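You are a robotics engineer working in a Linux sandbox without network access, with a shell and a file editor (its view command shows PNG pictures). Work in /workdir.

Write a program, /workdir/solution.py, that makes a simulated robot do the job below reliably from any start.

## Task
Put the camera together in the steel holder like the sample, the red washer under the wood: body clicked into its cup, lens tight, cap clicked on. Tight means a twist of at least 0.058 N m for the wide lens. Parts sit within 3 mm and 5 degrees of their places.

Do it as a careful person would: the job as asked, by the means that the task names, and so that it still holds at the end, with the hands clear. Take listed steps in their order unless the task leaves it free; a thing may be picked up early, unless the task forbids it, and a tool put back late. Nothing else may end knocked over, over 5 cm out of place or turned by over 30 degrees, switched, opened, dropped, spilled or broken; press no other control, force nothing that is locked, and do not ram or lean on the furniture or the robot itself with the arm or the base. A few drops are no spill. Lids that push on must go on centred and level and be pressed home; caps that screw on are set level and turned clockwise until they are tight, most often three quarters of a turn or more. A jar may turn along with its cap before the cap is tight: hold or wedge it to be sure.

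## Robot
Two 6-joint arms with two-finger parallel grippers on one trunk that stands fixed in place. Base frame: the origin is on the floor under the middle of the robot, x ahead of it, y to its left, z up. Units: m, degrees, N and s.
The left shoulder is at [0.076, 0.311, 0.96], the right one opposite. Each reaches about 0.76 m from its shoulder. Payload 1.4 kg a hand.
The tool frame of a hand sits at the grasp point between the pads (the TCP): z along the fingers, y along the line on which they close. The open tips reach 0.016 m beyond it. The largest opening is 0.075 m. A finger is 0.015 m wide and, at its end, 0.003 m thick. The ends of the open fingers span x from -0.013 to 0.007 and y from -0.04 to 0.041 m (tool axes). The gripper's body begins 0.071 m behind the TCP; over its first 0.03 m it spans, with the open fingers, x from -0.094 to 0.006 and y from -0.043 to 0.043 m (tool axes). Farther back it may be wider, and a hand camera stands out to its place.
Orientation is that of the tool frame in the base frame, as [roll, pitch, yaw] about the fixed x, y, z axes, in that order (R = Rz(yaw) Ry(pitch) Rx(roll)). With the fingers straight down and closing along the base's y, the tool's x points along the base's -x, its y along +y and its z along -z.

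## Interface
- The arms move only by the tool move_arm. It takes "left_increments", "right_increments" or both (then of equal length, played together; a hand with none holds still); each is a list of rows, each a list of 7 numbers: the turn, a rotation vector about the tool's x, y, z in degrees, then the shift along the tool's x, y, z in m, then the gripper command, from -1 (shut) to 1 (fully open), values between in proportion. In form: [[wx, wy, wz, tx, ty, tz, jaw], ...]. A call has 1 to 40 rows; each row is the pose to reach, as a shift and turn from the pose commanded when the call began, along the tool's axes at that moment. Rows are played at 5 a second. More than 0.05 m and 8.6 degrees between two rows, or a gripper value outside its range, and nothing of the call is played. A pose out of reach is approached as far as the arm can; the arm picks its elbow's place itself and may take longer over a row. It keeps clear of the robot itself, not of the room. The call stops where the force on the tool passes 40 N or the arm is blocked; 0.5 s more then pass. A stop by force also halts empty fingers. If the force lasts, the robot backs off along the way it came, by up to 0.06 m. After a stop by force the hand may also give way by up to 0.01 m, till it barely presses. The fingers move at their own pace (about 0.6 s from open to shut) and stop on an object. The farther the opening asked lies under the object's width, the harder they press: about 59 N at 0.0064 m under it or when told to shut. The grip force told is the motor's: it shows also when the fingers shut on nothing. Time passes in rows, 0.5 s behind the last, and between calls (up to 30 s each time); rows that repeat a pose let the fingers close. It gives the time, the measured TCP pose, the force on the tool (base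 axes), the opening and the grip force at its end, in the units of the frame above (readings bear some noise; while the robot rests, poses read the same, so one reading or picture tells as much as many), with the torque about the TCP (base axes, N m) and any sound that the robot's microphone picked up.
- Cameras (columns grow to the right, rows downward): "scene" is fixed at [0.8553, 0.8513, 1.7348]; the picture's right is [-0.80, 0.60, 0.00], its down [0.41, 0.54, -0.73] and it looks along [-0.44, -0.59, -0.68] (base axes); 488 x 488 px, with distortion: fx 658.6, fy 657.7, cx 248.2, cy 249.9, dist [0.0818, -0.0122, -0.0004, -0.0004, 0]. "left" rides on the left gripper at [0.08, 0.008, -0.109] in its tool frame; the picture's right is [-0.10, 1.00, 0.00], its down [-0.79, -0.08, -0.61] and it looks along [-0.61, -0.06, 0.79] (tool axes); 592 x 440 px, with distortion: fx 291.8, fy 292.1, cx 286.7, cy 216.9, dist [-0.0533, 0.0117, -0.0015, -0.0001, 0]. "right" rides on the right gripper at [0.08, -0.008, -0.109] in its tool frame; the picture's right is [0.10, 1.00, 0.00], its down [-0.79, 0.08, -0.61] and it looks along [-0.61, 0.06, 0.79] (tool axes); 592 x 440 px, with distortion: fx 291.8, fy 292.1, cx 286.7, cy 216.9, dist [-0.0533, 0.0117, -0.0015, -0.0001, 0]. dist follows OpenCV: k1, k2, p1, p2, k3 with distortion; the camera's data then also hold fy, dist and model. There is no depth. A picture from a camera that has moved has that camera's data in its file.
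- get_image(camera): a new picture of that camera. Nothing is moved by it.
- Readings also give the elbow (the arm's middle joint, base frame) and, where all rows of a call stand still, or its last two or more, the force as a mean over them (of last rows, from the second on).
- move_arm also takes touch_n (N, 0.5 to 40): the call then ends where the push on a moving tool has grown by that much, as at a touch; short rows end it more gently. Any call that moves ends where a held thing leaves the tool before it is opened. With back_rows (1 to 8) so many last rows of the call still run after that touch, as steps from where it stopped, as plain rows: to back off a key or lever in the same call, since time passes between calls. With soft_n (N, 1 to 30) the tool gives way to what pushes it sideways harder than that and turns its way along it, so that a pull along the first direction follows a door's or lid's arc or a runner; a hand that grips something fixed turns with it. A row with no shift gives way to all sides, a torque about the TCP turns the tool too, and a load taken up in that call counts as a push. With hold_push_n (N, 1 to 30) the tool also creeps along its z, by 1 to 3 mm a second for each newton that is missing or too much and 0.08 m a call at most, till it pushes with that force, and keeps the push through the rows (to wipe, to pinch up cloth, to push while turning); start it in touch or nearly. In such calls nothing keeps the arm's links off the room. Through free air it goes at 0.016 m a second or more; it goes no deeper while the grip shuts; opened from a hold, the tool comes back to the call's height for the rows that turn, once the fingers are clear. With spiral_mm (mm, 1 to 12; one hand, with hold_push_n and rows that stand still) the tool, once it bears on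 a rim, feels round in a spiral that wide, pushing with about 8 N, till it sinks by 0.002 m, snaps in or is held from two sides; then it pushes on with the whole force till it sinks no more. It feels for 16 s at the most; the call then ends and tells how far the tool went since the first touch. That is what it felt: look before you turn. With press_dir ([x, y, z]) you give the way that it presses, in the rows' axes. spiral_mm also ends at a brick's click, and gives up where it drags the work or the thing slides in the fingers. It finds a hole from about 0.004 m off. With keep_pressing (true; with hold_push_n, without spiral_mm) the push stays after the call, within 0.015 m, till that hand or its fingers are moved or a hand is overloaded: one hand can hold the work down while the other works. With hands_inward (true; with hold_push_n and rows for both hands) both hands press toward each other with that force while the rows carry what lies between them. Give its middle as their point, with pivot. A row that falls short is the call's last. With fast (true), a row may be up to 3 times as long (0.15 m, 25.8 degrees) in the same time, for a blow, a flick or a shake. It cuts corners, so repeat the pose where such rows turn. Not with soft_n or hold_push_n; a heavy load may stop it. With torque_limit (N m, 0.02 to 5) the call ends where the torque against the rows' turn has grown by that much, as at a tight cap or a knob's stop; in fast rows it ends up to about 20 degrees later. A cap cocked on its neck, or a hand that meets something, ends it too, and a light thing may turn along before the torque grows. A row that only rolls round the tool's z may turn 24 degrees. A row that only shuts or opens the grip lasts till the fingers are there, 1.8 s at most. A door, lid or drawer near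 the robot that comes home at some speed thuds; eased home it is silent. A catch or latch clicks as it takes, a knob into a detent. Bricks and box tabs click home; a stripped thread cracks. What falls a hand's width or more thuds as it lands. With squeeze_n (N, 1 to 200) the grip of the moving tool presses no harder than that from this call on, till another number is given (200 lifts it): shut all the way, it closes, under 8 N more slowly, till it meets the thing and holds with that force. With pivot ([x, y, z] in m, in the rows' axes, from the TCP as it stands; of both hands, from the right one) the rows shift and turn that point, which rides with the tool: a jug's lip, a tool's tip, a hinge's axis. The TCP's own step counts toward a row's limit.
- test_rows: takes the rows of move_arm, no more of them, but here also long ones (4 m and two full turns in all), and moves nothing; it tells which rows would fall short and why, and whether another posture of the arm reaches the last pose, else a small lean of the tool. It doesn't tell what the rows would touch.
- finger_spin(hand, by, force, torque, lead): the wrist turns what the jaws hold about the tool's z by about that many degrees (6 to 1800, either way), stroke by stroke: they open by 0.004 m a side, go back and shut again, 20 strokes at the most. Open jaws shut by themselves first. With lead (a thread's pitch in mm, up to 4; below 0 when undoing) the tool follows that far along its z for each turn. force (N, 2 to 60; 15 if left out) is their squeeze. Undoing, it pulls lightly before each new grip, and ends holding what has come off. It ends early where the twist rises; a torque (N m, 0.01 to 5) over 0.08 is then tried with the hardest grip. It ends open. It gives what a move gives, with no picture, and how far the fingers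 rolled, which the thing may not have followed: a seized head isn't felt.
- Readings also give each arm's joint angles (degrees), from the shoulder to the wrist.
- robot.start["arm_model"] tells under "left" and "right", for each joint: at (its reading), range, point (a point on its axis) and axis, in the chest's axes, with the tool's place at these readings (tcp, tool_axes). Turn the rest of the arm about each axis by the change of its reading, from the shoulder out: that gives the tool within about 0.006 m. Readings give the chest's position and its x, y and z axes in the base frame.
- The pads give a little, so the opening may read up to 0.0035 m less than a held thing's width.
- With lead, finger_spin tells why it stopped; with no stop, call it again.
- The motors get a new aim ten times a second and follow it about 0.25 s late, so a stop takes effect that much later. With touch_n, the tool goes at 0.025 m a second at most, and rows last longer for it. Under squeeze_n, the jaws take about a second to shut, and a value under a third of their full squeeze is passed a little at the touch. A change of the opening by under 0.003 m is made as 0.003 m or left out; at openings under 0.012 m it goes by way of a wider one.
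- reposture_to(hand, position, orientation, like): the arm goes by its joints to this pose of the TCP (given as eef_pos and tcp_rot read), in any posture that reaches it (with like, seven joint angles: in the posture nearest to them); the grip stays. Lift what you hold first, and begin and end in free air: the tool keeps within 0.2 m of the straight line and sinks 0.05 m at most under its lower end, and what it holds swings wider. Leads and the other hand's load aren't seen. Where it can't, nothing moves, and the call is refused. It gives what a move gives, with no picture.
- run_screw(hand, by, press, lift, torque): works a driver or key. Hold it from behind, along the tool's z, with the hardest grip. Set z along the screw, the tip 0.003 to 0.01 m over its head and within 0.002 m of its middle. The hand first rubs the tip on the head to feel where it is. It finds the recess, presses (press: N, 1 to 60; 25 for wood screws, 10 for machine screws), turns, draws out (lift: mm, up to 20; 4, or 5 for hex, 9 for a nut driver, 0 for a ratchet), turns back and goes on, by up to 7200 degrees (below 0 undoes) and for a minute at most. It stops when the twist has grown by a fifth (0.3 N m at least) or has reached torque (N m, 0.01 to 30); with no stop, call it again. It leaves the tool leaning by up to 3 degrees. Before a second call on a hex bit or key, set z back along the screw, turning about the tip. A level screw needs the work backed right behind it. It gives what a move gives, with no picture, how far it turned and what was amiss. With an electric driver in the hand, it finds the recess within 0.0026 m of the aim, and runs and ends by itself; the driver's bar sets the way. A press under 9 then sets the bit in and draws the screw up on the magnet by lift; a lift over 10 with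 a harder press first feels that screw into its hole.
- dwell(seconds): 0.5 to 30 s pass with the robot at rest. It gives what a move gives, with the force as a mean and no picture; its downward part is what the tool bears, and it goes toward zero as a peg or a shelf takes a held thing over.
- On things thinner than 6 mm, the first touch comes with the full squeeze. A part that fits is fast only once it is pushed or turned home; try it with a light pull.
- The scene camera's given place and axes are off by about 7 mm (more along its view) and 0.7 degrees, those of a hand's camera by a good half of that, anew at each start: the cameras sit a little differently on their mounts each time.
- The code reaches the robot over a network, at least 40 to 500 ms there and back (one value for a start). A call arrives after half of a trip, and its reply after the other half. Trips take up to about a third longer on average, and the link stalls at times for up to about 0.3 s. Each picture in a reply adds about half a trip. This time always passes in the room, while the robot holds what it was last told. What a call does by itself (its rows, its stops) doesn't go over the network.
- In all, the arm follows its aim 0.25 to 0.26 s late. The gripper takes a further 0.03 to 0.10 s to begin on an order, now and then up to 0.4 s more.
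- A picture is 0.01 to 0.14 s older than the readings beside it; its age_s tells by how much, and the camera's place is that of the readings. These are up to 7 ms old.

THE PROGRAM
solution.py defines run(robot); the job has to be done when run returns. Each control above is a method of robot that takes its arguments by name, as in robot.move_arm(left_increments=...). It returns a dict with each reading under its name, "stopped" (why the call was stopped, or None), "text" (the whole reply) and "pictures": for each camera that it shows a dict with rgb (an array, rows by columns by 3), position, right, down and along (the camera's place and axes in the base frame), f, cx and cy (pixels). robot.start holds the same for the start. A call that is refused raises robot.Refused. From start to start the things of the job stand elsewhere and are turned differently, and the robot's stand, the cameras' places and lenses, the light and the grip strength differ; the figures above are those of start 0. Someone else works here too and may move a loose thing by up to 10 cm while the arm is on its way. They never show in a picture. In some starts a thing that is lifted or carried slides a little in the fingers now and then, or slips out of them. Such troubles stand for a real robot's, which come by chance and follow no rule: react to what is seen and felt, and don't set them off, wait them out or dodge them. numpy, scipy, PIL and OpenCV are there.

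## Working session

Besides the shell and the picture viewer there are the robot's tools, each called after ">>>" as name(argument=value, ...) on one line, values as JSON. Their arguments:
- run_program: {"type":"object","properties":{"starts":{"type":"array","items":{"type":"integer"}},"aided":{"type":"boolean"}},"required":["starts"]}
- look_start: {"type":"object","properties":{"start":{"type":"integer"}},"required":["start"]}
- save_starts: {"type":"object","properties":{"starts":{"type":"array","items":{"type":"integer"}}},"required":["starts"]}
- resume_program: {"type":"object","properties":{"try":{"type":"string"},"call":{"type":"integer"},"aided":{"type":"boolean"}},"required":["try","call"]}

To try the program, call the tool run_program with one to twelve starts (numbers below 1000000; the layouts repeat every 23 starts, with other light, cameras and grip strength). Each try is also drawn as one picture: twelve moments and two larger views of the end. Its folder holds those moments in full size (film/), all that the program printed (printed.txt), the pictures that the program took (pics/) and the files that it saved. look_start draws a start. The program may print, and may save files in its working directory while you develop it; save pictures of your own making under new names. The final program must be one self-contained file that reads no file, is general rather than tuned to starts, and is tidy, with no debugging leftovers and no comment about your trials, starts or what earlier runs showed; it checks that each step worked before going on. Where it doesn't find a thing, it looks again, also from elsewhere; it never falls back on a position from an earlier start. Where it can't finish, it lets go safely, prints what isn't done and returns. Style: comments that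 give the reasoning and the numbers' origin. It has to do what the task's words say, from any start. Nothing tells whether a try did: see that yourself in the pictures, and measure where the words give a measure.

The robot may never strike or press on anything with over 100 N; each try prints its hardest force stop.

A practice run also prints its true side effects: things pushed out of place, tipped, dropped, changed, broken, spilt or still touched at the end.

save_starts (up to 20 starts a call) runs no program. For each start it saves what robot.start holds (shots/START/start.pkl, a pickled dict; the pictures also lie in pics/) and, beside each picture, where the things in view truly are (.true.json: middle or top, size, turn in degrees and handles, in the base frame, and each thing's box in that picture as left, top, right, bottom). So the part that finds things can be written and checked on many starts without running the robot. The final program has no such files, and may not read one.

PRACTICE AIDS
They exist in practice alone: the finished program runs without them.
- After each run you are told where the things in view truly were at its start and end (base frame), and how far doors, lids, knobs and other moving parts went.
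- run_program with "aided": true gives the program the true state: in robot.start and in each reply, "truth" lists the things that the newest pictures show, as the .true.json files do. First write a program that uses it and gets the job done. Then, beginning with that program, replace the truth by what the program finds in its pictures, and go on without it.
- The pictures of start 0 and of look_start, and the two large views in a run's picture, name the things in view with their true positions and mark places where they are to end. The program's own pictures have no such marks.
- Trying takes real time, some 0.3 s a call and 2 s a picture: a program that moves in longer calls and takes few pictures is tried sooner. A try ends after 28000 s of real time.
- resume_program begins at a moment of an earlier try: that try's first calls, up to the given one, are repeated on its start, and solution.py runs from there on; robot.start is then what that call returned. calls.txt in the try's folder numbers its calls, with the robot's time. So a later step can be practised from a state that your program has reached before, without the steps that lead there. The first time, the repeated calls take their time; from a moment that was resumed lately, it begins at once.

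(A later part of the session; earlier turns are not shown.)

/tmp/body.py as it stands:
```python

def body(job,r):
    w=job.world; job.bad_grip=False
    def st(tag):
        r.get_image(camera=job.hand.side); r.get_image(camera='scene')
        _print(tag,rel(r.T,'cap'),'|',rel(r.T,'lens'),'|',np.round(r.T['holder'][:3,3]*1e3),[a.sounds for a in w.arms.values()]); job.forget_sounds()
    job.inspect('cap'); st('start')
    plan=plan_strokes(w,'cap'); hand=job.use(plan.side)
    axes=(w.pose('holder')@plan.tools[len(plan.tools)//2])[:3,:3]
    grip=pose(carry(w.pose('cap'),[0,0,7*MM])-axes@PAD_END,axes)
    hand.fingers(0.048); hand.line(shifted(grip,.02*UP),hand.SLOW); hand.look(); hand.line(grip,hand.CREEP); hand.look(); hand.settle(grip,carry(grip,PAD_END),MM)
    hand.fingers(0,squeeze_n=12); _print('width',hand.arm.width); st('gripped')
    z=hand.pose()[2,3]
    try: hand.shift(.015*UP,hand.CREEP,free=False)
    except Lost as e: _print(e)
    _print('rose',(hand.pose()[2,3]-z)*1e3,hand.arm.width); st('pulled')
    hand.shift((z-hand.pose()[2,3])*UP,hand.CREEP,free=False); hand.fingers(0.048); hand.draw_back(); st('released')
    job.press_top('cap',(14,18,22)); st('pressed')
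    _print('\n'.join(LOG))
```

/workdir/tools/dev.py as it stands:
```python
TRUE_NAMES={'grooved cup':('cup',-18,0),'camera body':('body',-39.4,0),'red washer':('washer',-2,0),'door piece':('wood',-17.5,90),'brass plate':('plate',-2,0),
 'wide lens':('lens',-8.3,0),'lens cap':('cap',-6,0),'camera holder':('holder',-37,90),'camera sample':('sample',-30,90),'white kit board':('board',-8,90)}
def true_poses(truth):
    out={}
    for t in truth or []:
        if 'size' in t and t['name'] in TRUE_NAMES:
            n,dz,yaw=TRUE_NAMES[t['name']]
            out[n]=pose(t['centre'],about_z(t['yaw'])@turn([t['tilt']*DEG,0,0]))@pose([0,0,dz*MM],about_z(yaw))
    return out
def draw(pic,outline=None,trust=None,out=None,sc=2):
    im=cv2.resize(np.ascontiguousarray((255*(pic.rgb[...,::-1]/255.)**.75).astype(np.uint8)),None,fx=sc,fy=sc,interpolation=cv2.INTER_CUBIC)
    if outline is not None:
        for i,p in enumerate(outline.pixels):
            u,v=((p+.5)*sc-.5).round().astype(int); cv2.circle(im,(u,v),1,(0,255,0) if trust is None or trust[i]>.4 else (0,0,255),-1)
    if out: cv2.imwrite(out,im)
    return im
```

```bash
cd /workdir; ls runs/067_start267 runs/067_start267/film; ls runs/067_start267/pics | tail -30; cat runs/067_start267/printed.txt; tail -40 runs/067_start267/calls.txt | cut -c1-200; cat tools/mid.py; cat tools/build.sh; cat tools/sheet.py
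```

```text
runs/067_start267:
calls.txt
film
film.png
pics
printed.txt
solution.py

runs/067_start267/film:
00_0s.png
01_26s.png
02_55s.png
03_79s.png
04_103s.png
05_132s.png
06_169s.png
07_214s.png
08_268s.png
09_328s.png
10_415s.png
11_490s.png
184_left.json
184_left.png
187_left.json
187_left.png
189_left.json
189_left.png
191_left.json
191_left.png
194_left.json
194_left.png
200_left.json
200_left.png
201_right.json
201_right.png
211_left.json
211_left.png
212_right.json
212_right.png
214_left.json
214_left.png
215_right.json
215_right.png
217_left.json
217_left.png
218_right.json
218_right.png
231_left.json
231_left.png
238_right.json
238_right.png
body: the body has slid in the fingers
body: stopped in row 7 (left hand): the held thing left the tool; the commanded pose is now the measured one
Giving up: there is no way to take the body from where it lies. Not done: body, washer, wood, plate, lens, cap
162 374.4 s move_arm
163 379.8 s move_arm
164 385.0 s move_arm
165 385.1 s get_image
166 385.7 s get_image
167 392.9 s move_arm
168 398.1 s move_arm
169 399.2 s move_arm
170 401.4 s move_arm
171 404.7 s move_arm
172 410.1 s move_arm
173 415.3 s move_arm
174 415.4 s get_image
175 416.0 s get_image
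176 420.0 s move_arm
177 420.1 s get_image
178 420.4 s get_image
179 424.8 s move_arm
180 425.0 s get_image
181 425.3 s get_image
182 428.9 s move_arm
183 431.4 s move_arm
184 433.6 s move_arm
185 436.1 s move_arm
186 437.8 s move_arm
187 438.6 s reposture_to
188 443.9 s move_arm
189 449.1 s move_arm
190 450.2 s move_arm
191 451.4 s move_arm
192 454.8 s move_arm
193 455.0 s get_image
194 456.9 s reposture_to
195 461.8 s move_arm
196 466.6 s move_arm
197 471.9 s move_arm
198 477.1 s move_arm
199 477.3 s get_image
200 484.4 s move_arm
201 489.6 s move_arm

BUILT=('cup','body','washer'); TODO=('wood',)
_run=run
def run(robot):
    pics={}
    for cam in ('scene','left','right'): pics.update(robot.get_image(camera=cam)['pictures'])
    class R:
        start=dict(robot.start,pictures=pics); Refused=robot.Refused
        def __getattr__(s,n): return getattr(robot,n)
    _run(R())
def body(job,r):
    world=job.world
    for hand in job.hands.values():
        hand.arm.jump(hand.rest); hand.parked=True
    assert find_board(world,world.picture('scene'))
    for n in BUILT:
        world.put(n,BEARERS[n],inverse(seat(BEARERS[n]))@seat(n),SEATED,local=True); job.done.append(n)
    for x,y in VIEWS[:4]: job.view(carry(world.pose('board'),[x,y,0]),0.28,30)
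    trace('seen','wood',[n for n in SEATS if n in world.state])
    try:
        for n in TODO: job.install(n)
    except (Stuck,Lost) as e: print('STUCK',e)
    job.withdraw(); r.get_image(camera='scene')
    for n in SEATS: LOG.append('END '+rel(r.T,n))
    _print('done',job.done,'calls',r.n)
#!/bin/bash
# build.sh            -> the final program;  build.sh body.py [checkpoint.pkl] -> development program
cd /workdir
if [ -z "$1" ]; then cat src/[a-z]_*.py | grep -vE '^\s*trace\(' | sed 's/, outline=outline))/))/' > solution.py; else cat src/[a-y]_*.py tools/dev.py tools/harness.py "$1" > solution.py; fi
if [ -n "$2" ]; then python3 -c "import sys,zlib,base64; print('\nCHECKPOINT=%r'%base64.b64encode(zlib.compress(open(sys.argv[1],'rb').read())).decode())" "$2" >> solution.py; fi
python3 -m py_compile solution.py && wc -l solution.py
import sys,cv2,numpy as np,glob,os
run=sys.argv[1]; names=sys.argv[3:]; cols=int(sys.argv[2])
ims=[]
for n in names:
    f=glob.glob('/workdir/runs/%s/pics/%03d_*.png'%(run,int(n)))[0]
    im=cv2.imread(f); im=(255*(im/255.)**.75).astype(np.uint8); im=cv2.resize(im,(400,297),interpolation=cv2.INTER_AREA)
    cv2.putText(im,os.path.basename(f)[:-4],(4,16),0,.55,(0,255,255),2); ims.append(im)
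while len(ims)%cols: ims.append(np.zeros_like(ims[0]))
cv2.imwrite('/tmp/sheet.png',np.vstack([np.hstack(ims[i:i+cols]) for i in range(0,len(ims),cols)]))
```

```bash
cd /workdir; cat src/h_job.py
```

```text
# ---------------------------------------------------------------- the job

# Squeeze (N) on each part, and its weight (N), which the soft arm has to be led against.
SQUEEZES = {"cup": 25, "body": 50, "washer": 18, "wood": 50, "plate": 20, "lens": 20, "cap": 12}
WEIGHTS = {"cup": 0.2, "body": 0.4, "washer": 0, "wood": 1.0, "plate": 0.2, "lens": 0.15, "cap": 0}
# How far over its seat (mm) a part may rest until it is clicked or screwed down; the body, if on the uprights.
PROUD = {"body": 4, "lens": 2.8, "cap": 1}
# Forces (N) to press the two catches with, one after the other until the click comes. They take up to 15 N.
PRESSES = {"body": (18, 22, 26, 30), "cap": (10, 14, 18, 22, 26)}
# Places on the board (m) to look at. The first four cover the board and the table just before it.
VIEWS = [(-0.08, 0.22), (-0.07, 0.02), (-0.07, -0.02), (-0.08, -0.2), (-0.12, 0.33), (0.06, 0.3), (-0.14, 0.1), (0.07, 0.1),
         (-0.14, -0.1), (-0.12, -0.32), (0.07, -0.07), (0.04, -0.33)]
# How a held part may have slid between the pads since the last picture (mm, degrees): as a rule, and at worst.
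SEATED = spread_of([0.3, 0.3, 0.4], [0.1, 0.1, 1])
CREPT, SLID = spread_of([0.7, 0.05, 0.7], [0.2, 1.5, 0.2]), spread_of([6, 0.3, 6], [2, 15, 2])


class Job:
    def __init__(self, robot):
        left, right = Arm(robot, "left"), Arm(robot, "right")
        left.other, right.other = right, left
        self.world = World(robot, {"left": left, "right": right})
        self.hands = {side: Hand(self.world, side) for side in SIDES}
        self.hand, self.done = self.hands["left"], []
        # How far the lens has been turned on its thread (degrees).
        self.turned = 0
        # Whether the part wouldn't go in as it is held now.
        self.bad_grip = False
        # How many rounds of pressing each part has had from above.
        self.rounds = dict.fromkeys(PRESSES, 0)

    def use(self, side):
        """The hand that works next; the other one waits out at its side. A watching hand came last and leaves first."""
        self.other().park()
        self.hand = self.hands[side]
        self.other().park()
        return self.hand

    def other(self):
        return self.hands[self.hand.arm.other.side]

    def loose(self):
        return [name for name in SEATS if name not in self.world.built() and name != self.hand.held]

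    def has_snapped(self, name):
        return name in ("body", "cap") and self.world.told("snap") > 0

    # ------------------------------------------------------------ looking

    def survey(self):
        world = self.world
        for hand in self.hands.values():
            hand.arm.jump(hand.rest)
            hand.parked = not hand.arm.adrift
        if not any(find_board(world, world.picture(camera)) for camera in ("scene", "scene", "left", "right")):
            raise Stuck("the kit board is nowhere to be seen")
        for x, y in VIEWS[:4]:
            self.view(carry(world.pose("board"), [x, y, 0]), 0.28, 30)
        for name in SEATS:
            self.comb(name, 0.26, 30)

    def view(self, target, distance, slope, aside=0, least=1.15):
        """Looks at a place, by the hand on that half of the board if it can, and updates all loose parts in sight."""
        across = carry(inverse(self.world.pose("board")), target)[1]
        for side in sorted(SIDES, key=lambda side: -SIDES[side] * across):
            tool = view_pose(self.world, side, target, distance, slope, aside)
            if tool is not None:
                hand = self.use(side)
                hand.arm.opening = OPEN
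                hand.go(tool)
                review(self.world, hand.look(), self.loose(), least)
                return

    def comb(self, name, *manner):
        """Looks at one place after the other until a part is found, always nearest to where it seems to be."""
        world, seen = self.world, []
        places = [carry(world.pose("board"), [x, y, 0]) for x, y in VIEWS]
        while places and name not in world.state:
            lead = world.leads.get(name, places[0])
            places.sort(key=lambda place: np.linalg.norm(place - lead))
            is_new = name in world.leads and all(np.linalg.norm(lead - place) > 30 * MM for place in seen)
            seen.append(lead if is_new else places.pop(0))
            self.view(seen[-1], *manner)

    def locate(self, name):
        """Combs the board, then again from other angles and with less asked of the match, and looks on the stack."""
        for manner in [(0.26, 30), (0.2, 40, 30, 1.0), (0.3, 20, -30, 1.0)]:
            self.comb(name, *manner)
        if name not in self.world.state:
            self.view(carry(self.world.pose("holder"), seat(name)[:3, 3]), 0.2, 45)
            self.inspect(name)
        if name not in self.world.state:
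            raise Stuck(f"the {name} is nowhere to be seen")

    def sight_held(self):
        """Measures how the part sits in the fingers, with the other hand's camera too if that is watching.
        A slide that one camera can't see the other can, so each gets to have the first word on it."""
        world, name = self.world, self.hand.held
        if not self.hand.holds():
            raise Lost(f"the {name} has slipped out")
        pictures = [hand.look() for hand in (self.hand, self.other()) if not hand.parked]
        # Between the uprights the cup is too much in their shade for the other hand, but they guide it anyway.
        guided = name == "cup" and self.over_holder(name) and self.height_of(name) < TOPS[name] - 8
        pictures = pictures[:1] if guided else pictures
        state, cov, accounts = world.state, world.cov, []
        for slide, order, handicap in [(CREPT, 1, 0), (SLID, 1, 0.1), (SLID, -1, 0.1)][:len(pictures) + 1]:
            world.state, world.cov = state, cov.copy()
            world.doubt(name, slide)
            for height in (0, TOPS[name] - self.height_of(name)) * bool(guided):
                world.confine(name, "holder", height * MM * UP, 0, GATES[name][0][1] * MM)
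            worth, best = -handicap * len(pictures), 0
            for picture in pictures[::order]:
                fit = judged(world, picture, name, 4)
                worth += fit.worth
                if fit.score > 0.3:
                    world.adopt(fit)
                    best = max(best, fit.score)
            accounts.append(SimpleNamespace(worth=worth, score=best, state=world.state, cov=world.cov))
        best = max(accounts, key=lambda account: account.worth)
        world.adopt(best)
        trace("held", name, *accounts)
        if not best.score:
            raise Lost(f"the {name} can't be made out between the fingers")
        if name == "cup":
            orient_cup(world, pictures[0])

    def watch(self):
        """The hand that holds a part sees it from one side only, so the other hand comes to look from across:
        at flat parts from higher up, for edge-on they show too little."""
        world, other = self.world, self.other()
        target = carry(world.pose("holder"), 85 * MM * UP)
        sight = heading(target - world.pose(self.hand.side + " camera")[:3, 3])
        aside = wrapped(sight + 90 - heading(target - other.arm.base), 180)
        slope = 72 if self.hand.held in ("cup", "body") else 58
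        tool = view_pose(world, other.side, target, 0.22, slope, aside, crowded=True)
        trace("watch", sight, None if tool is None else heading(tool[:3, 2]))
        if tool is not None:
            other.arm.opening = OPEN
            with contextlib.suppress(Lost):
                other.go(tool)

    def inspect(self, name, fast=False):
        """After letting go over the holder: is the part down on its seat, perched above it, or gone?
        One that has been heard or felt to come fast is on its seat, and the picture only tells where exactly."""
        world, bearer = self.world, BEARERS[name]
        world.forget(name)
        picture = self.hand.look()
        home, proud = inverse(seat(bearer)) @ seat(name), PROUD.get(name, 0) * MM
        if fast:
            world.put(name, bearer, home, SEATED + spread_of([0, 0, 0.6], 0), local=True)
            world.fit(picture, [name])
            trace("inspect", name, "fast")
            return
        starts = [(shifted(home, above * UP), spread_of([0.7, 0.7, 1], [1, 1, 3]), 0.1) for above in {0, proud}]
        starts += [(shifted(home, proud * UP + above * MM * UP), spread_of([3, 3, 4], [8, 8, 6]), 0)
                   for above in np.arange(4, TOPS[name] - SEATS[name] + 5, 6)]
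        best = best_of(world, picture, name, bearer, starts, whole=False)
        if best.worth < 0.6:
            trace("inspect", name, best)
            world.leads[name], world.fallen = world.pose("holder")[:3, 3], name
            return
        off = twist_between(home, best.where)
        if np.linalg.norm(off[:3] - np.clip(off[2], 0, proud) * UP) < 2.2 * MM and np.linalg.norm(off[3:5]) < 4 * DEG:
            # A seated part is upright, and the body fills its cup.
            off[3:5], off[:2] = 0, off[:2] * (name != "body")
            world.put(name, bearer, twisted(home, off), SEATED, local=True)
            if proud:
                world.doubt(name, spread_of([0, 0, 2], 0))
                world.fit(picture, [name])
        else:
            world.put(name, "board", world.pose(bearer) @ best.where, spread_of(1.5, 3))
        trace("inspect", name, best, off)

    # ------------------------------------------------------------ taking and putting

    def grip_on(self, name, move):
        """The planned grip on the part as it is now known to lie, turned as little as its symmetry allows."""
        turns = pose(np.zeros(3), spins(2, np.arange(0, 360, 1 if SYMMETRY[name] is ROUND else 180)))
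        tools = self.world.pose(name) @ turns @ move.grip
        return tools[np.argmax((tools[:, :3, :3] * move.take[:3, :3]).sum((1, 2)))]

    def take(self, name, move):
        """Comes in on the part in three steps with a look at each, and stops short if it no longer lies as planned."""
        world, hand = self.world, self.use(move.side)
        hand.arm.opening = min(move.width + COMING, OPEN)
        hand.go(hand.backed(move.take))
        for back in (0.018, 0, None):
            picture = hand.look()
            if back:
                review(world, picture, [other for other in self.loose() if other != name])
            worth = refresh(world, picture, name)
            trace("take", name, worth)
            if worth < 0.75:
                world.lose(name)
                raise Lost(f"the {name} isn't where it was")
            grip = self.grip_on(name, move)
            off = twist_between(move.take, grip)
            if np.linalg.norm(off[:3]) > 7 * MM or np.linalg.norm(off[3:]) > 7 * DEG:
                raise Lost(f"the {name} lies otherwise than was thought")
            if back is not None:
                hand.line(shifted(grip, back * way_back(grip)), 0.6 * hand.SLOW)
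        if np.linalg.norm(twist_between(hand.pose(), grip)[:3]) > 12 * MM:
            raise Lost(f"something keeps the hand from the {name}")
        hand.settle(grip, carry(grip, PAD_END), 1.2 * MM, 3)
        lay = inverse(hand.pose()) @ grip @ inverse(move.grip)
        hand.fingers(0, squeeze_n=SQUEEZES[name])
        # The pads give, so the width reads up to 3.5 mm short.
        if not -4 * MM < hand.arm.width - move.width < 1.5 * MM:
            raise Lost(f"the fingers didn't close on the {name}")
        # The pads centre the part and square it up; along them it stays as it lay.
        planned, centre = inverse(move.grip), carry(move.grip, PAD_END)
        held = shifted(planned, (carry(lay, centre) - carry(planned, centre)) * [1, 0, 1])
        world.put(name, hand.side, held, spread_of([1.5, 0.3, 1.5], [0.7, 2.5, 0.7]), local=True)
        hand.held, hand.held_width, hand.arm.load = name, hand.arm.width, WEIGHTS[name]
        self.bad_grip = False
        hand.shift(0.025 * UP, 0.6 * hand.SLOW, free=False)
        self.sight_held()

    def let_go(self):
        """The part counts as the hand's until that is clear of it, so that it is looked for if the hand is stopped."""
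        hand = self.hand
        hand.fingers(hand.arm.width + LEAVING + 1 * MM)
        hand.arm.load = 0
        hand.draw_back()
        hand.held = None

    def still_fits(self, name, move):
        """Raises if the part has slid so far in the fingers, or the holder on the board, that the move has to be
        planned anew. A small slide is enough where the hand has little room at the move's end."""
        world, held = self.world, self.world.state[name]
        end = move.put @ inverse(move.grip)
        if move.final and np.linalg.norm((end - world.pose("holder"))[:2, 3]) > 12 * MM:
            raise Lost("the holder has been moved")
        room = hand_gaps(obstacles(world, [name]), (end @ inverse(held))[None], self.hand.arm.width)[0]
        if (np.linalg.norm(carry(held @ move.grip, PAD_END) - PAD_END) > 5 * MM or angle_between(held[:3, 2], move.grip[2, :3]) > 6
                or room < -0.5 * MM):
            raise Lost(f"the {name} has slid in the fingers")

    def put_down(self, name, move):
        world, hand = self.world, self.hand
        rest = move.put @ inverse(move.grip)
        self.other().park()
        hand.go(shifted(move.put, 0.025 * UP))
        self.sight_held()
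        self.still_fits(name, move)
        hand.line(shifted(rest, 5 * MM * UP) @ inverse(world.state[name]), 0.6 * hand.SLOW)
        self.sight_held()
        hand.line(shifted(rest, -1 * MM * UP) @ inverse(world.state[name]), hand.CREEP, free=False)
        self.let_go()
        world.put(name, "board", rest, spread_of([3, 3, 0.5], [1, 1, 5]))
        review(world, hand.look(), [name])

    def over_seat(self, name, height):
        """The tool's pose that puts the held part upright on its bearer's axis, its origin at height (mm)."""
        world, bearer = self.world, BEARERS[name]
        holder = world.pose("holder")
        part, stack = inverse(holder) @ world.pose(name), inverse(holder) @ world.pose(bearer)
        yaw = heading((turn(np.cross(part[:3, 2], UP)) @ part[:3, :3])[:, 0])
        if SYMMETRY[name] is HALF_TURN:
            yaw -= wrapped(yaw - heading(seat(name)[:3, 0]), 180)
        centre = stack[:3, 3] + stack[:3, 2] * (height * MM - stack[2, 3])
        return holder @ pose(centre, about_z(yaw)) @ inverse(world.state[name])

    def height_of(self, name):
        return (inverse(self.world.pose("holder")) @ self.world.pose(name))[2, 3] / MM

    def over_holder(self, name):
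        return np.linalg.norm((self.world.pose(name) - self.world.pose("holder"))[:2, 3]) < 30 * MM

    def line_up(self, name, move, gate, aside, tolerance):
        """Looks and corrects in turn until the part is 4 mm over a gate, on the shoulder's arc through it."""
        world, hand = self.world, self.hand
        for looks in range(5):
            arc = hand.arc(world.pose(name)[:3, 3])
            goal, before = shifted(self.over_seat(name, gate), aside + 4 * MM * arc / arc[2]), hand.arm.joints
            if np.linalg.norm(twist_between(hand.pose(), goal)[:3]) > 6 * MM:
                hand.line(goal, hand.CREEP, free=False)
            hand.settle(goal, carry(goal, world.state[name][:3, 3]), tolerance, along=arc)
            if before is hand.arm.joints:
                break
            self.sight_held()
            self.still_fits(name, move)

    def pass_gate(self, name, move, gate, play):
        """Lowers the part just past a narrow place. If it catches there, the soft arm merely rests on it, and rubs
        round by as much as the pictures may err (2 mm). Failing that it is lifted and tried a little to each side.
        Only the body's flange may be left on the uprights, as what it needs is a turn; the result is then False."""
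        world, hand = self.world, self.hand

        def is_through():
            self.sight_held()
            self.still_fits(name, move)
            trace("gate", name, gate, self.height_of(name))
            return self.height_of(name) < gate - 2

        for aside in np.array([(0, 0, 0), (0, 0, 0), (-1, 0, 0), (0, 1, 0), (0, -1, 0), (1, 0, 0)]) * 1.5 * MM:
            self.line_up(name, move, gate, aside, np.clip(0.6 * play, 0.6, 1.5) * MM)
            hand.dip(world.pose(name)[:3, 3], (self.height_of(name) - gate + 4.5) * MM)
            if is_through():
                return True
            hand.rub(aside + (self.over_seat(name, gate - 4.5) @ world.state[name] - world.pose(name))[:3, 3], 2 * MM)
            self.loosen_stack()
            if is_through():
                return True
            if name == "body" and self.height_of(name) < SEATS[name] + PROUD[name] + 2:
                return False
            hand.dip(world.pose(name)[:3, 3], (self.height_of(name) - gate - 4) * MM)
            self.sight_held()
        self.bad_grip = True
        raise Lost(f"the {name} won't go in")

    def put_in(self, name, move):
        hand, bottom = self.hand, SEATS[name] + RELEASES[name]
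        self.loosen_stack()
        self.other().park()
        hand.go(shifted(move.put, (TOPS[name] + 8 - bottom) * MM * UP))
        self.watch()
        self.sight_held()
        self.still_fits(name, move)
        self.turned = 0
        is_in = all(self.pass_gate(name, move, gate, play) for gate, play in GATES[name])
        self.other().park()
        if is_in and name == "body":
            self.click_body()
        elif is_in and self.height_of(name) > bottom + 1:
            hand.line(self.over_seat(name, bottom), hand.CREEP, free=False)
        self.let_go()
        self.loosen_stack()
        self.inspect(name, self.has_snapped(name))

    def loosen_stack(self):
        """The holder stands loose on the board, and each part has some play in it: a touch may have moved them.
        Left alone, the cup stands upright within 0.6 mm of the pocket's middle."""
        world = self.world
        world.doubt("holder", spread_of([0.7, 0.7, 0], [0, 0, 0.4]))
        for name in world.built():
            world.put(name, BEARERS[name], seat(name) if name == "cup" else world.state[name], SEATED, local=True)

    # ------------------------------------------------------------ making parts fast

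    def click_body(self):
        """The body is pressed while still in the grip, which guides it; its catch takes some 15 N."""
        self.hand.shift((SEATS["body"] - self.height_of("body")) * MM * UP, self.hand.CREEP, free=False)
        for force in (18, 21, 24, 27, 30):
            if not self.has_snapped("body"):
                self.hand.arm.press(force)
                trace("press", force)

    def come_to(self, tool, width):
        """Brings the open fingers round a part of the stack."""
        hand = self.hand
        hand.arm.opening = width + 10 * MM
        hand.go(shifted(tool, 0.03 * way_back(tool)))
        hand.look()
        hand.line(shifted(tool, 3 * MM * UP), 0.6 * hand.SLOW)

    def pinch(self, name, tool, width, squeeze):
        hand = self.hand
        hand.settle(tool, carry(tool, PAD_END), 0.8 * MM, 3)
        hand.fingers(0, squeeze_n=squeeze)
        if not -4 * MM < hand.arm.width - width < 1.5 * MM:
            raise Lost(f"the fingers didn't close on the {name}")

    def turn_body(self):
        """No picture shows where the flange's flats are if the body has rolled in the fingers, or has lain on the
        flange's round. So it is turned by a good half turn, borne down on with 1.5 N and rocked by 1.5 mm from one
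        upright to the other. It sinks between them as its flats come by; from then on the pads slip, at about 0.1 N m."""
        world, plan = self.world, plan_strokes(self.world, "body")
        hand, width = self.use(plan.side), 2 * SHAPES["body"][2].r
        rocked = shifted(plan.tools, np.outer((-1) ** np.arange(len(plan.tools)), [1.5 * MM, 0, 0]))
        self.come_to(world.pose("holder") @ plan.tools[0], width)
        for _ in range(int(200 / strides(plan.tools)[1].sum()) + 1):
            self.loosen_stack()
            hand.look()
            trace("turning", "body")
            tools = world.pose("holder") @ plan.tools
            self.pinch("body", tools[0], width, 15)
            for load, way in ((-1.5, world.pose("holder") @ rocked), (0, shifted(tools[-1:], -2 * MM * UP))):
                hand.arm.load = load
                hand.move(world.postures(hand.side, way), hand.SLOW, free=False)
            hand.fingers(width + 10 * MM)
            hand.move(world.postures(hand.side, tools[::-1]), hand.BRISK)
        hand.draw_back()
        self.loosen_stack()
        self.inspect("body", self.has_snapped("body"))

    def press_top(self, name):
        """Presses on the middle of a part's top with the shut fingertips, harder each time, until it snaps."""
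        world, tip = self.world, np.array([6, 0, 15.5]) * MM
        plan = plan_strokes(world, name)
        hand, axes = self.use(plan.side), (world.pose("holder") @ plan.tools[len(plan.tools) // 2])[:3, :3]

        def above(height):
            return pose(carry(world.pose(name), [0, 0, HULLS[name][:, 2].max() + height]) - axes @ tip, axes)

        hand.go(above(25 * MM))
        hand.fingers(0, squeeze_n=20)
        hand.look()
        hand.line(above(4 * MM), 0.6 * hand.SLOW)
        hand.look()
        hand.settle(above(4 * MM), carry(above(4 * MM), tip), 0.8 * MM)
        hand.line(above(0), hand.CREEP, free=False)
        for force in PRESSES[name]:
            if not self.has_snapped(name):
                hand.arm.press(force)
                trace("press", force)
        hand.draw_back()
        self.loosen_stack()
        hand.fingers(OPEN)
        self.inspect(name, self.has_snapped(name))

    def click_home(self, name):
        """One round of work on a part that is in place but hasn't clicked. On the uprights, 4 mm over its seat,
        a press would only tip the body, so it is first turned until it is seen to have sunk. A click can go unheard:
        after three silent rounds, each with twice the force that the catch takes, a part on its seat counts as home."""
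        def is_down():
            return name in self.world.built() and self.height_of(name) < SEATS[name] + 3

        for _ in range(3 if name == "body" else 0):
            self.turn_body()
            if is_down() or name not in self.world.built():
                break
        if name in self.world.built() and not self.has_snapped(name):
            self.press_top(name)
            self.rounds[name] += 1
        if self.rounds[name] >= 3 and is_down() and not self.has_snapped(name):
            print(f"{name}: pressed hard and seen on its seat, but no click was heard")
            self.done.append(name)

    def tighten_lens(self):
        """Turns the lens clockwise stroke by stroke until it is felt to be tight. Its thread (1 mm a turn) takes
        1080 degrees, and 24 more bring the 0.058 N m asked for. The pads slip at 0.12 to 0.2 N m, which spares it."""
        world, plan = self.world, plan_strokes(self.world, "lens")
        hand, width = self.use(plan.side), 2 * SHAPES["lens"][0].r

        def arc():
            tools = shifted(world.pose("holder") @ plan.tools, world.pose("lens")[:3, 3] - carry(world.pose("holder"), seat("lens")[:3, 3]))
            # The last strokes are of 45 degrees, or slipping pads would walk off the lens.
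            return tools[:10] if self.turned > 1020 else tools

        twists, felt, late = [0.02], [], []
        self.come_to(arc()[0], width)
        while True:
            self.loosen_stack()
            hand.look()
            tools = arc()
            self.pinch("lens", tools[0], width, SQUEEZES["lens"])
            # One call for the whole stroke: the growth of the torque is counted from each call's start.
            start = hand.pose()
            stopped = hand.arm.follow(world.postures(hand.side, tools[1:]), 0.029, torque_limit=0.12 if any(felt[-1:]) else 0.08)
            swing = -twist_between(start, hand.pose())[5] / DEG
            self.turned += swing
            world.state["lens"] = shifted(world.state["lens"], -swing / 360 * MM * UP * (self.turned < 1100))
            # The motors' friction can hide the rise from the robot's stop. It then shows at the stroke's end,
            # against the free strokes' readings, which scatter by 0.04 N m.
            rise = hand.arm.twist - np.median(twists[:8])
            felt.append(bool(stopped) or rise > 0.07)
            twists.append(hand.arm.twist)
            if self.turned > 1100 and not stopped:
                late.append(rise)
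            hand.fingers(width + 10 * MM)
            trace("stroke", self.turned, stopped, twists[-1], felt[-1])
            if stopped and "torque" not in stopped and "left the tool" not in stopped:
                raise Lost(stopped)
            # Friction can also feign a rise, so it has to be felt twice, and before the thread's end four times.
            # The mean of five strokes scatters less than half as much, so a smaller rise can be told in it.
            if (sum(felt[-3:]) >= 2 and self.turned > 1150) or sum(felt[-5:]) >= 4 or (len(late) >= 5 and np.mean(late[-5:]) > 0.045):
                break
            if self.turned > 2400:
                raise Stuck("the lens turns without getting tight")
            reached = np.argmax((tools[:, :3, :3] * hand.pose()[:3, :3]).sum((1, 2)))
            hand.move(world.postures(hand.side, tools[reached::-1]), hand.BRISK)
        hand.draw_back()
        self.loosen_stack()
        self.inspect("lens", fast=self.turned > 1100)
        if self.turned > 1100 or ("lens" in world.built() and self.height_of("lens") < SEATS["lens"] + 0.3 * PROUD["lens"]):
            self.done.append("lens")

    # ------------------------------------------------------------ one part after the other

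    def advance(self, name):
        """The next step for a part, from whatever state it is in."""
        world, hand = self.world, self.hand
        if name in world.built():
            if name == "lens":
                self.tighten_lens()
            elif name in PRESSES and not self.has_snapped(name):
                self.click_home(name)
            else:
                self.done.append(name)
        elif name not in world.state:
            self.locate(name)
        else:
            move = plan_move(world, name, hand.held and hand.side, hand.held_width, 200 * bool(hand.held and self.bad_grip))
            trace("plan", name, move)
            if move is None:
                raise Stuck(f"there is no way to take the {name} from where it lies")
            if not hand.held:
                self.take(name, move)
                self.still_fits(name, move)
            (self.put_in if move.final else self.put_down)(name, move)

    def recover(self, name, again):
        """Gets the hand clear after a mishap. What it no longer holds has to be looked for again."""
        world, hand = self.world, self.hand
        self.other().park()
        hand.fingers(hand.arm.opening)
        if hand.holds() and not self.has_snapped(name):
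            depth = (TOPS[name] - self.height_of(name)) * self.over_holder(name)
            # A thin ring that has tipped on the body would jam if pulled; let go, it can only slide on down.
            if depth < 2 or not (again or name in POSTS):
                hand.shift(max(depth + 8, 0) * MM * UP, hand.CREEP, free=False)
                return
        dropped = hand.held
        hand.fingers(max(hand.arm.opening, max(hand.arm.width, hand.held_width if dropped else 0) + LEAVING))
        hand.held, hand.arm.load = None, 0
        if dropped:
            world.lose(name)
            world.fallen = name
        try:
            hand.draw_back()
        except Lost:
            # A second try has the fingers wider open. If that is stopped as well, the next move seeks another way out.
            if not again:
                raise
        if name in world.built() or (dropped and np.linalg.norm(world.leads[name] - world.pose("holder")[:3, 3]) < 60 * MM):
            self.loosen_stack()
            self.inspect(name, self.has_snapped(name) or (name == "lens" and self.turned > 1100))

    def install(self, name):
        self.world.mishaps, self.world.fallen = [], None
        for arm in self.world.arms.values():
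            arm.reports = []
        troubles = 0
        for _ in range(24):
            try:
                if troubles:
                    self.recover(name, troubles > 1)
                    troubles = 0
                self.advance(name)
            except Lost as trouble:
                print(f"{name}: {trouble}")
                self.world.mishaps.append(self.hand.pose())
                troubles += 1
            if name in self.done:
                return
        raise Stuck(f"the {name} couldn't be fitted")

    def withdraw(self):
        """Leaves nothing in the fingers and both hands at rest, however far the job has got."""
        world, hand, name = self.world, self.hand, self.hand.held
        with contextlib.suppress(Lost):
            if name:
                self.recover(name, False)
            move = hand.held and plan_move(world, name, hand.side, hand.held_width, np.inf)
            if move:
                self.put_down(name, move)
        with contextlib.suppress(Lost):
            if hand.held:
                self.let_go()
        for each in (hand, self.other()):
            with contextlib.suppress(Lost):
                each.park()
```

```bash
cd /workdir; python3 tools/sheet.py 067_start267 4 194 200 201 211 212 214 215 217 218 231 238; cat src/d_world.py | sed -n 1,240p
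```

```text
# ---------------------------------------------------------------- where everything is

def spread_of(shift, turn_degrees):
    """Covariance of a twist from its standard deviations in mm and degrees (one for all axes, or three)."""
    return np.diag(np.r_[np.ones(3) * shift * MM, np.ones(3) * turn_degrees * DEG] ** 2)


def about_point(rates, offset):
    """The same twists, taken about a point at offset from their origin."""
    return np.vstack([rates[:3] - cross_matrix(offset) @ rates[3:], rates[3:]])


def best_fit(fits):
    return max(fits, key=lambda fit: fit.score, default=SimpleNamespace(score=0))


class World:
    """One Kalman filter over the arms' errors, the cameras' mounts and the poses of all things. Each camera or
    thing hangs on a parent (None for the room), so that a part follows the hand or the holder that bears it."""

    # An arm's errors: six joint offsets and six passing joint errors (degrees), the wrist's droop when the hand
    # is level (degrees), a factor on the base joint's play, and a shift of the whole arm (m).
    ARM_MEAN = np.r_[0, -0.6, 0.3, 1.2, 0, 0, np.zeros(6), 0.8, 1, 0, 0, -2 * MM]
    PASSING = np.array([0.08, 0.1, 0.12, 0.2, 0.2, 0.2])
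    ARM_SPREAD = np.r_[0.5, 0.8, 1.0, 2.7, 1.8, 2.0, PASSING, 0.3, 0.4, np.full(3, 4 * MM)]
    # What one picture can't be trusted below, however many edge points agree: the shapes aren't exact.
    FLOOR = spread_of(0.15, 0.15)

    def __init__(self, robot, arms):
        self.robot, self.arms = robot, arms
        self.slot, size = {}, 0
        for name in [*arms, "scene", *(side + " camera" for side in arms), *SHAPES]:
            length = len(self.ARM_MEAN) if name in arms else 6
            self.slot[name], size = slice(size, size + length), size + length
        self.cov = np.zeros((size, size))
        self.state, self.parent, self.known_joints, self.whites = {}, {}, {}, {}
        # The hand's poses at which a step with the present part has failed, and its name if it has fallen.
        self.mishaps, self.fallen = [], None
        # Where missing parts were last, or seem to be.
        self.leads = {}
        for side, arm in arms.items():
            # The joint offsets leave the TCP about true in the rest posture, which ties the shift to them.
            tie = np.eye(len(self.ARM_MEAN))
            tie[-3:, :6] = -joint_rates(arm.base, [0, 5, 95, 80, 0, 0])[:3]
            self.state[side] = tie @ self.ARM_MEAN
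            self.cov[self.slot[side], self.slot[side]] = tie * self.ARM_SPREAD ** 2 @ tie.T
            self.known_joints[side] = arm.joints
            mount = inverse(arm.read) @ Picture(robot.start["pictures"][side]).read
            self.put(side + " camera", side, mount, spread_of(4.5, 0.3), local=True)
        self.put("scene", None, Picture(robot.start["pictures"]["scene"]).read, spread_of(8, 0.7))

    def put(self, name, parent, where, spread, local=False):
        """Starts a thing afresh at a pose; spread is its covariance on the parent, in the parent's axes."""
        self.state[name] = where if local else inverse(self.pose(parent)) @ where
        self.parent[name] = parent
        self.cov[self.slot[name]] = self.cov[:, self.slot[name]] = 0
        self.doubt(name, spread)

    def doubt(self, name, spread):
        self.cov[self.slot[name], self.slot[name]] += spread

    def forget(self, name):
        self.state.pop(name, None)

    def lose(self, name):
        self.leads[name] = self.pose(name)[:3, 3] * [1, 1, 0] + BOARD_HEIGHT * UP
        self.forget(name)

    def told(self, words):
        """How often the robot has reported something since work on the present part began."""
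        return sum(words in line for arm in self.arms.values() for line in arm.reports)

    def things(self):
        return [name for name in SHAPES if name in self.state]

    def built(self):
        """The parts that sit in the holder."""
        return [name for name in SEATS if name in self.state and self.parent[name] == BEARERS[name]]

    def scene(self, without=()):
        poses = {name: self.pose(name) for name in self.things() if name not in without}
        return [(name, solid, where @ solid.frame) for name, where in poses.items() for solid in SHAPES[name]]

    def joint_errors(self, side, joints):
        """The matrix that turns an arm's errors into true less read joint angles."""
        mix = np.hstack([np.eye(6), np.eye(6), np.zeros((6, 5))])
        mix[3, 12] = -np.sin((joints[1:4].sum() - 180) * DEG) * np.cos(joints[4] * DEG)
        mix[0, 13] = -self.arms[side].lag
        return mix

    def tool(self, side, joints):
        """Where the tool truly is at these joint readings."""
        errors = self.state[side]
        return chain(self.arms[side].base + errors[-3:], joints + self.joint_errors(side, joints) @ errors)[0]

    def postures(self, side, tools):
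        """The joint readings at which the tool truly has these poses."""
        errors = self.state[side]
        true = solve_joints(self.arms[side].base + errors[-3:], tools)
        joints = true - errors[:6] - errors[6:12]
        joints[..., 3] += errors[12] * np.sin((joints[..., 1:4].sum(-1) - 180) * DEG) * np.cos(joints[..., 4] * DEG)
        joints[..., 0] += errors[13] * self.arms[side].lag
        return joints

    def pose(self, name):
        if name is None:
            return np.eye(4)
        if name in self.arms:
            return self.tool(name, self.arms[name].joints)
        return self.pose(self.parent[name]) @ self.state[name]

    def rates(self, name):
        """The twist of a thing in the room for each of the filter's errors."""
        out = np.zeros((6, len(self.cov)))
        if name in self.arms:
            # Taken at the readings: rates that followed the estimate would feign knowledge of an arm at rest.
            arm = self.arms[name]
            out[:, self.slot[name]] = joint_rates(arm.base, arm.joints) @ self.joint_errors(name, arm.joints)
            out[:3, self.slot[name]][:, -3:] = np.eye(3)
        elif name is not None:
            axes = self.pose(self.parent[name])[:3, :3]
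            out = about_point(self.rates(self.parent[name]), axes @ self.state[name][:3, 3])
            out[:, self.slot[name]] += np.kron(np.eye(2), axes)
        return out

    def relative_rates(self, name, other):
        return self.rates(name) - about_point(self.rates(other), self.pose(name)[:3, 3] - self.pose(other)[:3, 3])

    def corrected(self, state, errors):
        return {name: value + errors[self.slot[name]] if name in self.arms else twisted(value, errors[self.slot[name]])
                for name, value in state.items()}

    def confine(self, name, other, point, axis, play):
        """Takes it as measured that a point of a thing lies within play of the other's middle, along one of its axes."""
        here, frame = self.pose(name), self.pose(other)
        lever = here[:3, :3] @ point
        row = frame[:3, axis] @ about_point(self.relative_rates(name, other), lever)[:3]
        gain = self.cov @ row / (row @ self.cov @ row + play ** 2 / 3)
        self.state = self.corrected(self.state, -gain * (frame[:3, axis] @ (here[:3, 3] + lever - frame[:3, 3])))
        self.cov = self.cov - np.outer(gain, row @ self.cov)

    def catch_up(self, side):
        """The passing joint errors fade into new ones as the joints move, within some ten degrees."""
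        moved = np.abs(self.arms[side].joints - self.known_joints[side])
        self.known_joints[side] = self.arms[side].joints
        kept = np.exp(-(moved + 0.3 * moved.max()) / 10)
        rows = np.arange(len(self.cov))[self.slot[side]][6:12]
        self.state[side] = self.state[side] * np.r_[np.ones(6), kept, np.ones(5)]
        self.cov[rows] *= kept[:, None]
        self.cov[:, rows] *= kept
        self.cov[rows, rows] += (1 - kept ** 2) * self.PASSING ** 2

    def picture(self, camera, data=None):
        """A new picture of "scene", "left" or "right"; it may be fitted as long as that arm hasn't moved."""
        picture = Picture(data or self.robot.get_image(camera=camera)["pictures"][camera])
        picture.camera = camera + " camera" if camera in self.arms else camera
        if camera in self.arms:
            for side in self.arms:
                self.catch_up(side)
            self.hide_grippers(picture)
        return picture

    def hide_grippers(self, picture):
        back = inverse(self.pose(picture.camera))
        picture.hidden = np.maximum(*(gripper_mask(picture, back @ self.pose(side), arm.width, side == self.parent[picture.camera])
                                      for side, arm in self.arms.items()))

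    def outline(self, picture, names):
        camera = self.pose(picture.camera)
        if names[0] in self.arms:
            return FingerOutline(picture, camera, names[0], self.pose(names[0]), self.arms[names[0]].width)
        # Little shows of a part in the other hand, so its edges are sampled more closely.
        across = self.parent[names[0]] in self.arms and self.parent[names[0]] != self.parent[picture.camera]
        return Outline(picture, camera, self.scene(), names, 2.0 if across else 3.5)

    def twist_rates(self, picture, outline, names):
        """Pixel shifts of the outline for the twists of the things against the camera: [point, axis, twist]."""
        rates = pixel_rates(picture, self.pose(picture.camera), outline.points)
        out = np.zeros((len(rates), 2, 6 * len(names)))
        for i, name in enumerate(names):
            own = outline.owner == name
            lever = outline.points[own] - self.pose(name)[:3, 3]
            out[own, :, 6 * i:6 * i + 6] = np.concatenate([rates[own], np.cross(lever[:, None], rates[own])], 2)
        return out

    def trials(self, picture, names, tries=3):
        """A few fits of some things' outlines to a picture, not yet adopted; none if they are out of sight."""
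        outline = self.outline(picture, names)
        if len(outline.points) < 9:
            return []
        link = np.vstack([self.relative_rates(name, picture.camera) for name in names])
        spread = link @ self.cov @ link.T + np.kron(np.eye(len(names)), self.FLOOR)
        starts, stride = likely_twists(picture, outline, self.twist_rates(picture, outline, names), spread, tries)
        if names[0] in SEATS:
            # A part's distance shows only in its apparent size, which errs alike in picture after picture.
            ray = self.pose(names[0])[:3, 3] - self.pose(picture.camera)[:3, 3]
            spread[:3, :3] += np.outer(ray, ray) * (1.5 * MM / np.ptp(HULLS[names[0]], axis=0).max()) ** 2
        prior = np.linalg.inv(spread)
        gain = self.cov @ link.T @ prior
        kept, fits = self.state, []
        for twist in starts:
            for sigma in [s for s in (6.0, 4.0, 2.5) if s < 1.3 * stride] + [1.5, 0.9, 0.7]:
                drawn = link @ gain @ twist
                self.state = self.corrected(kept, gain @ twist)
                outline = self.outline(picture, names)
                if len(outline.points) < 9:
                    break
                rates = np.einsum("ni,nim->nm", outline.normals, self.twist_rates(picture, outline, names))
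                offsets, weights = outline.search(picture, int(2.5 * sigma + 1))
                for _ in range(3):
                    target, trust = matched(offsets, weights, rates @ (twist - drawn), sigma)
                    # Neighbouring points err alike, so each counts with twice its own scatter.
                    weighted = rates.T * trust / (2 * sigma) ** 2
                    twist = np.linalg.solve(prior + weighted @ rates, weighted @ (target + rates @ drawn))
            else:
                learnt = spread - np.linalg.inv(prior + weighted @ rates)
                fits.append(SimpleNamespace(score=trust.sum() / (len(trust) + 10) - 0.002 * twist @ prior @ twist,
                                            state=self.corrected(kept, gain @ twist), cov=self.cov - gain @ learnt @ gain.T,
                                            owner=outline.owner, trust=trust, outline=outline))
        self.state = kept
        return fits

    def adopt(self, fit):
        self.state, self.cov = fit.state, (fit.cov + fit.cov.T) / 2

    def fit(self, picture, names, least=0.3):
        """Fits things to a picture and adopts the result if enough of their outline lies on edges."""
        fit = best_fit(self.trials(picture, names))
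        if fit.score > least:
            self.adopt(fit)
        return fit.score > least
```

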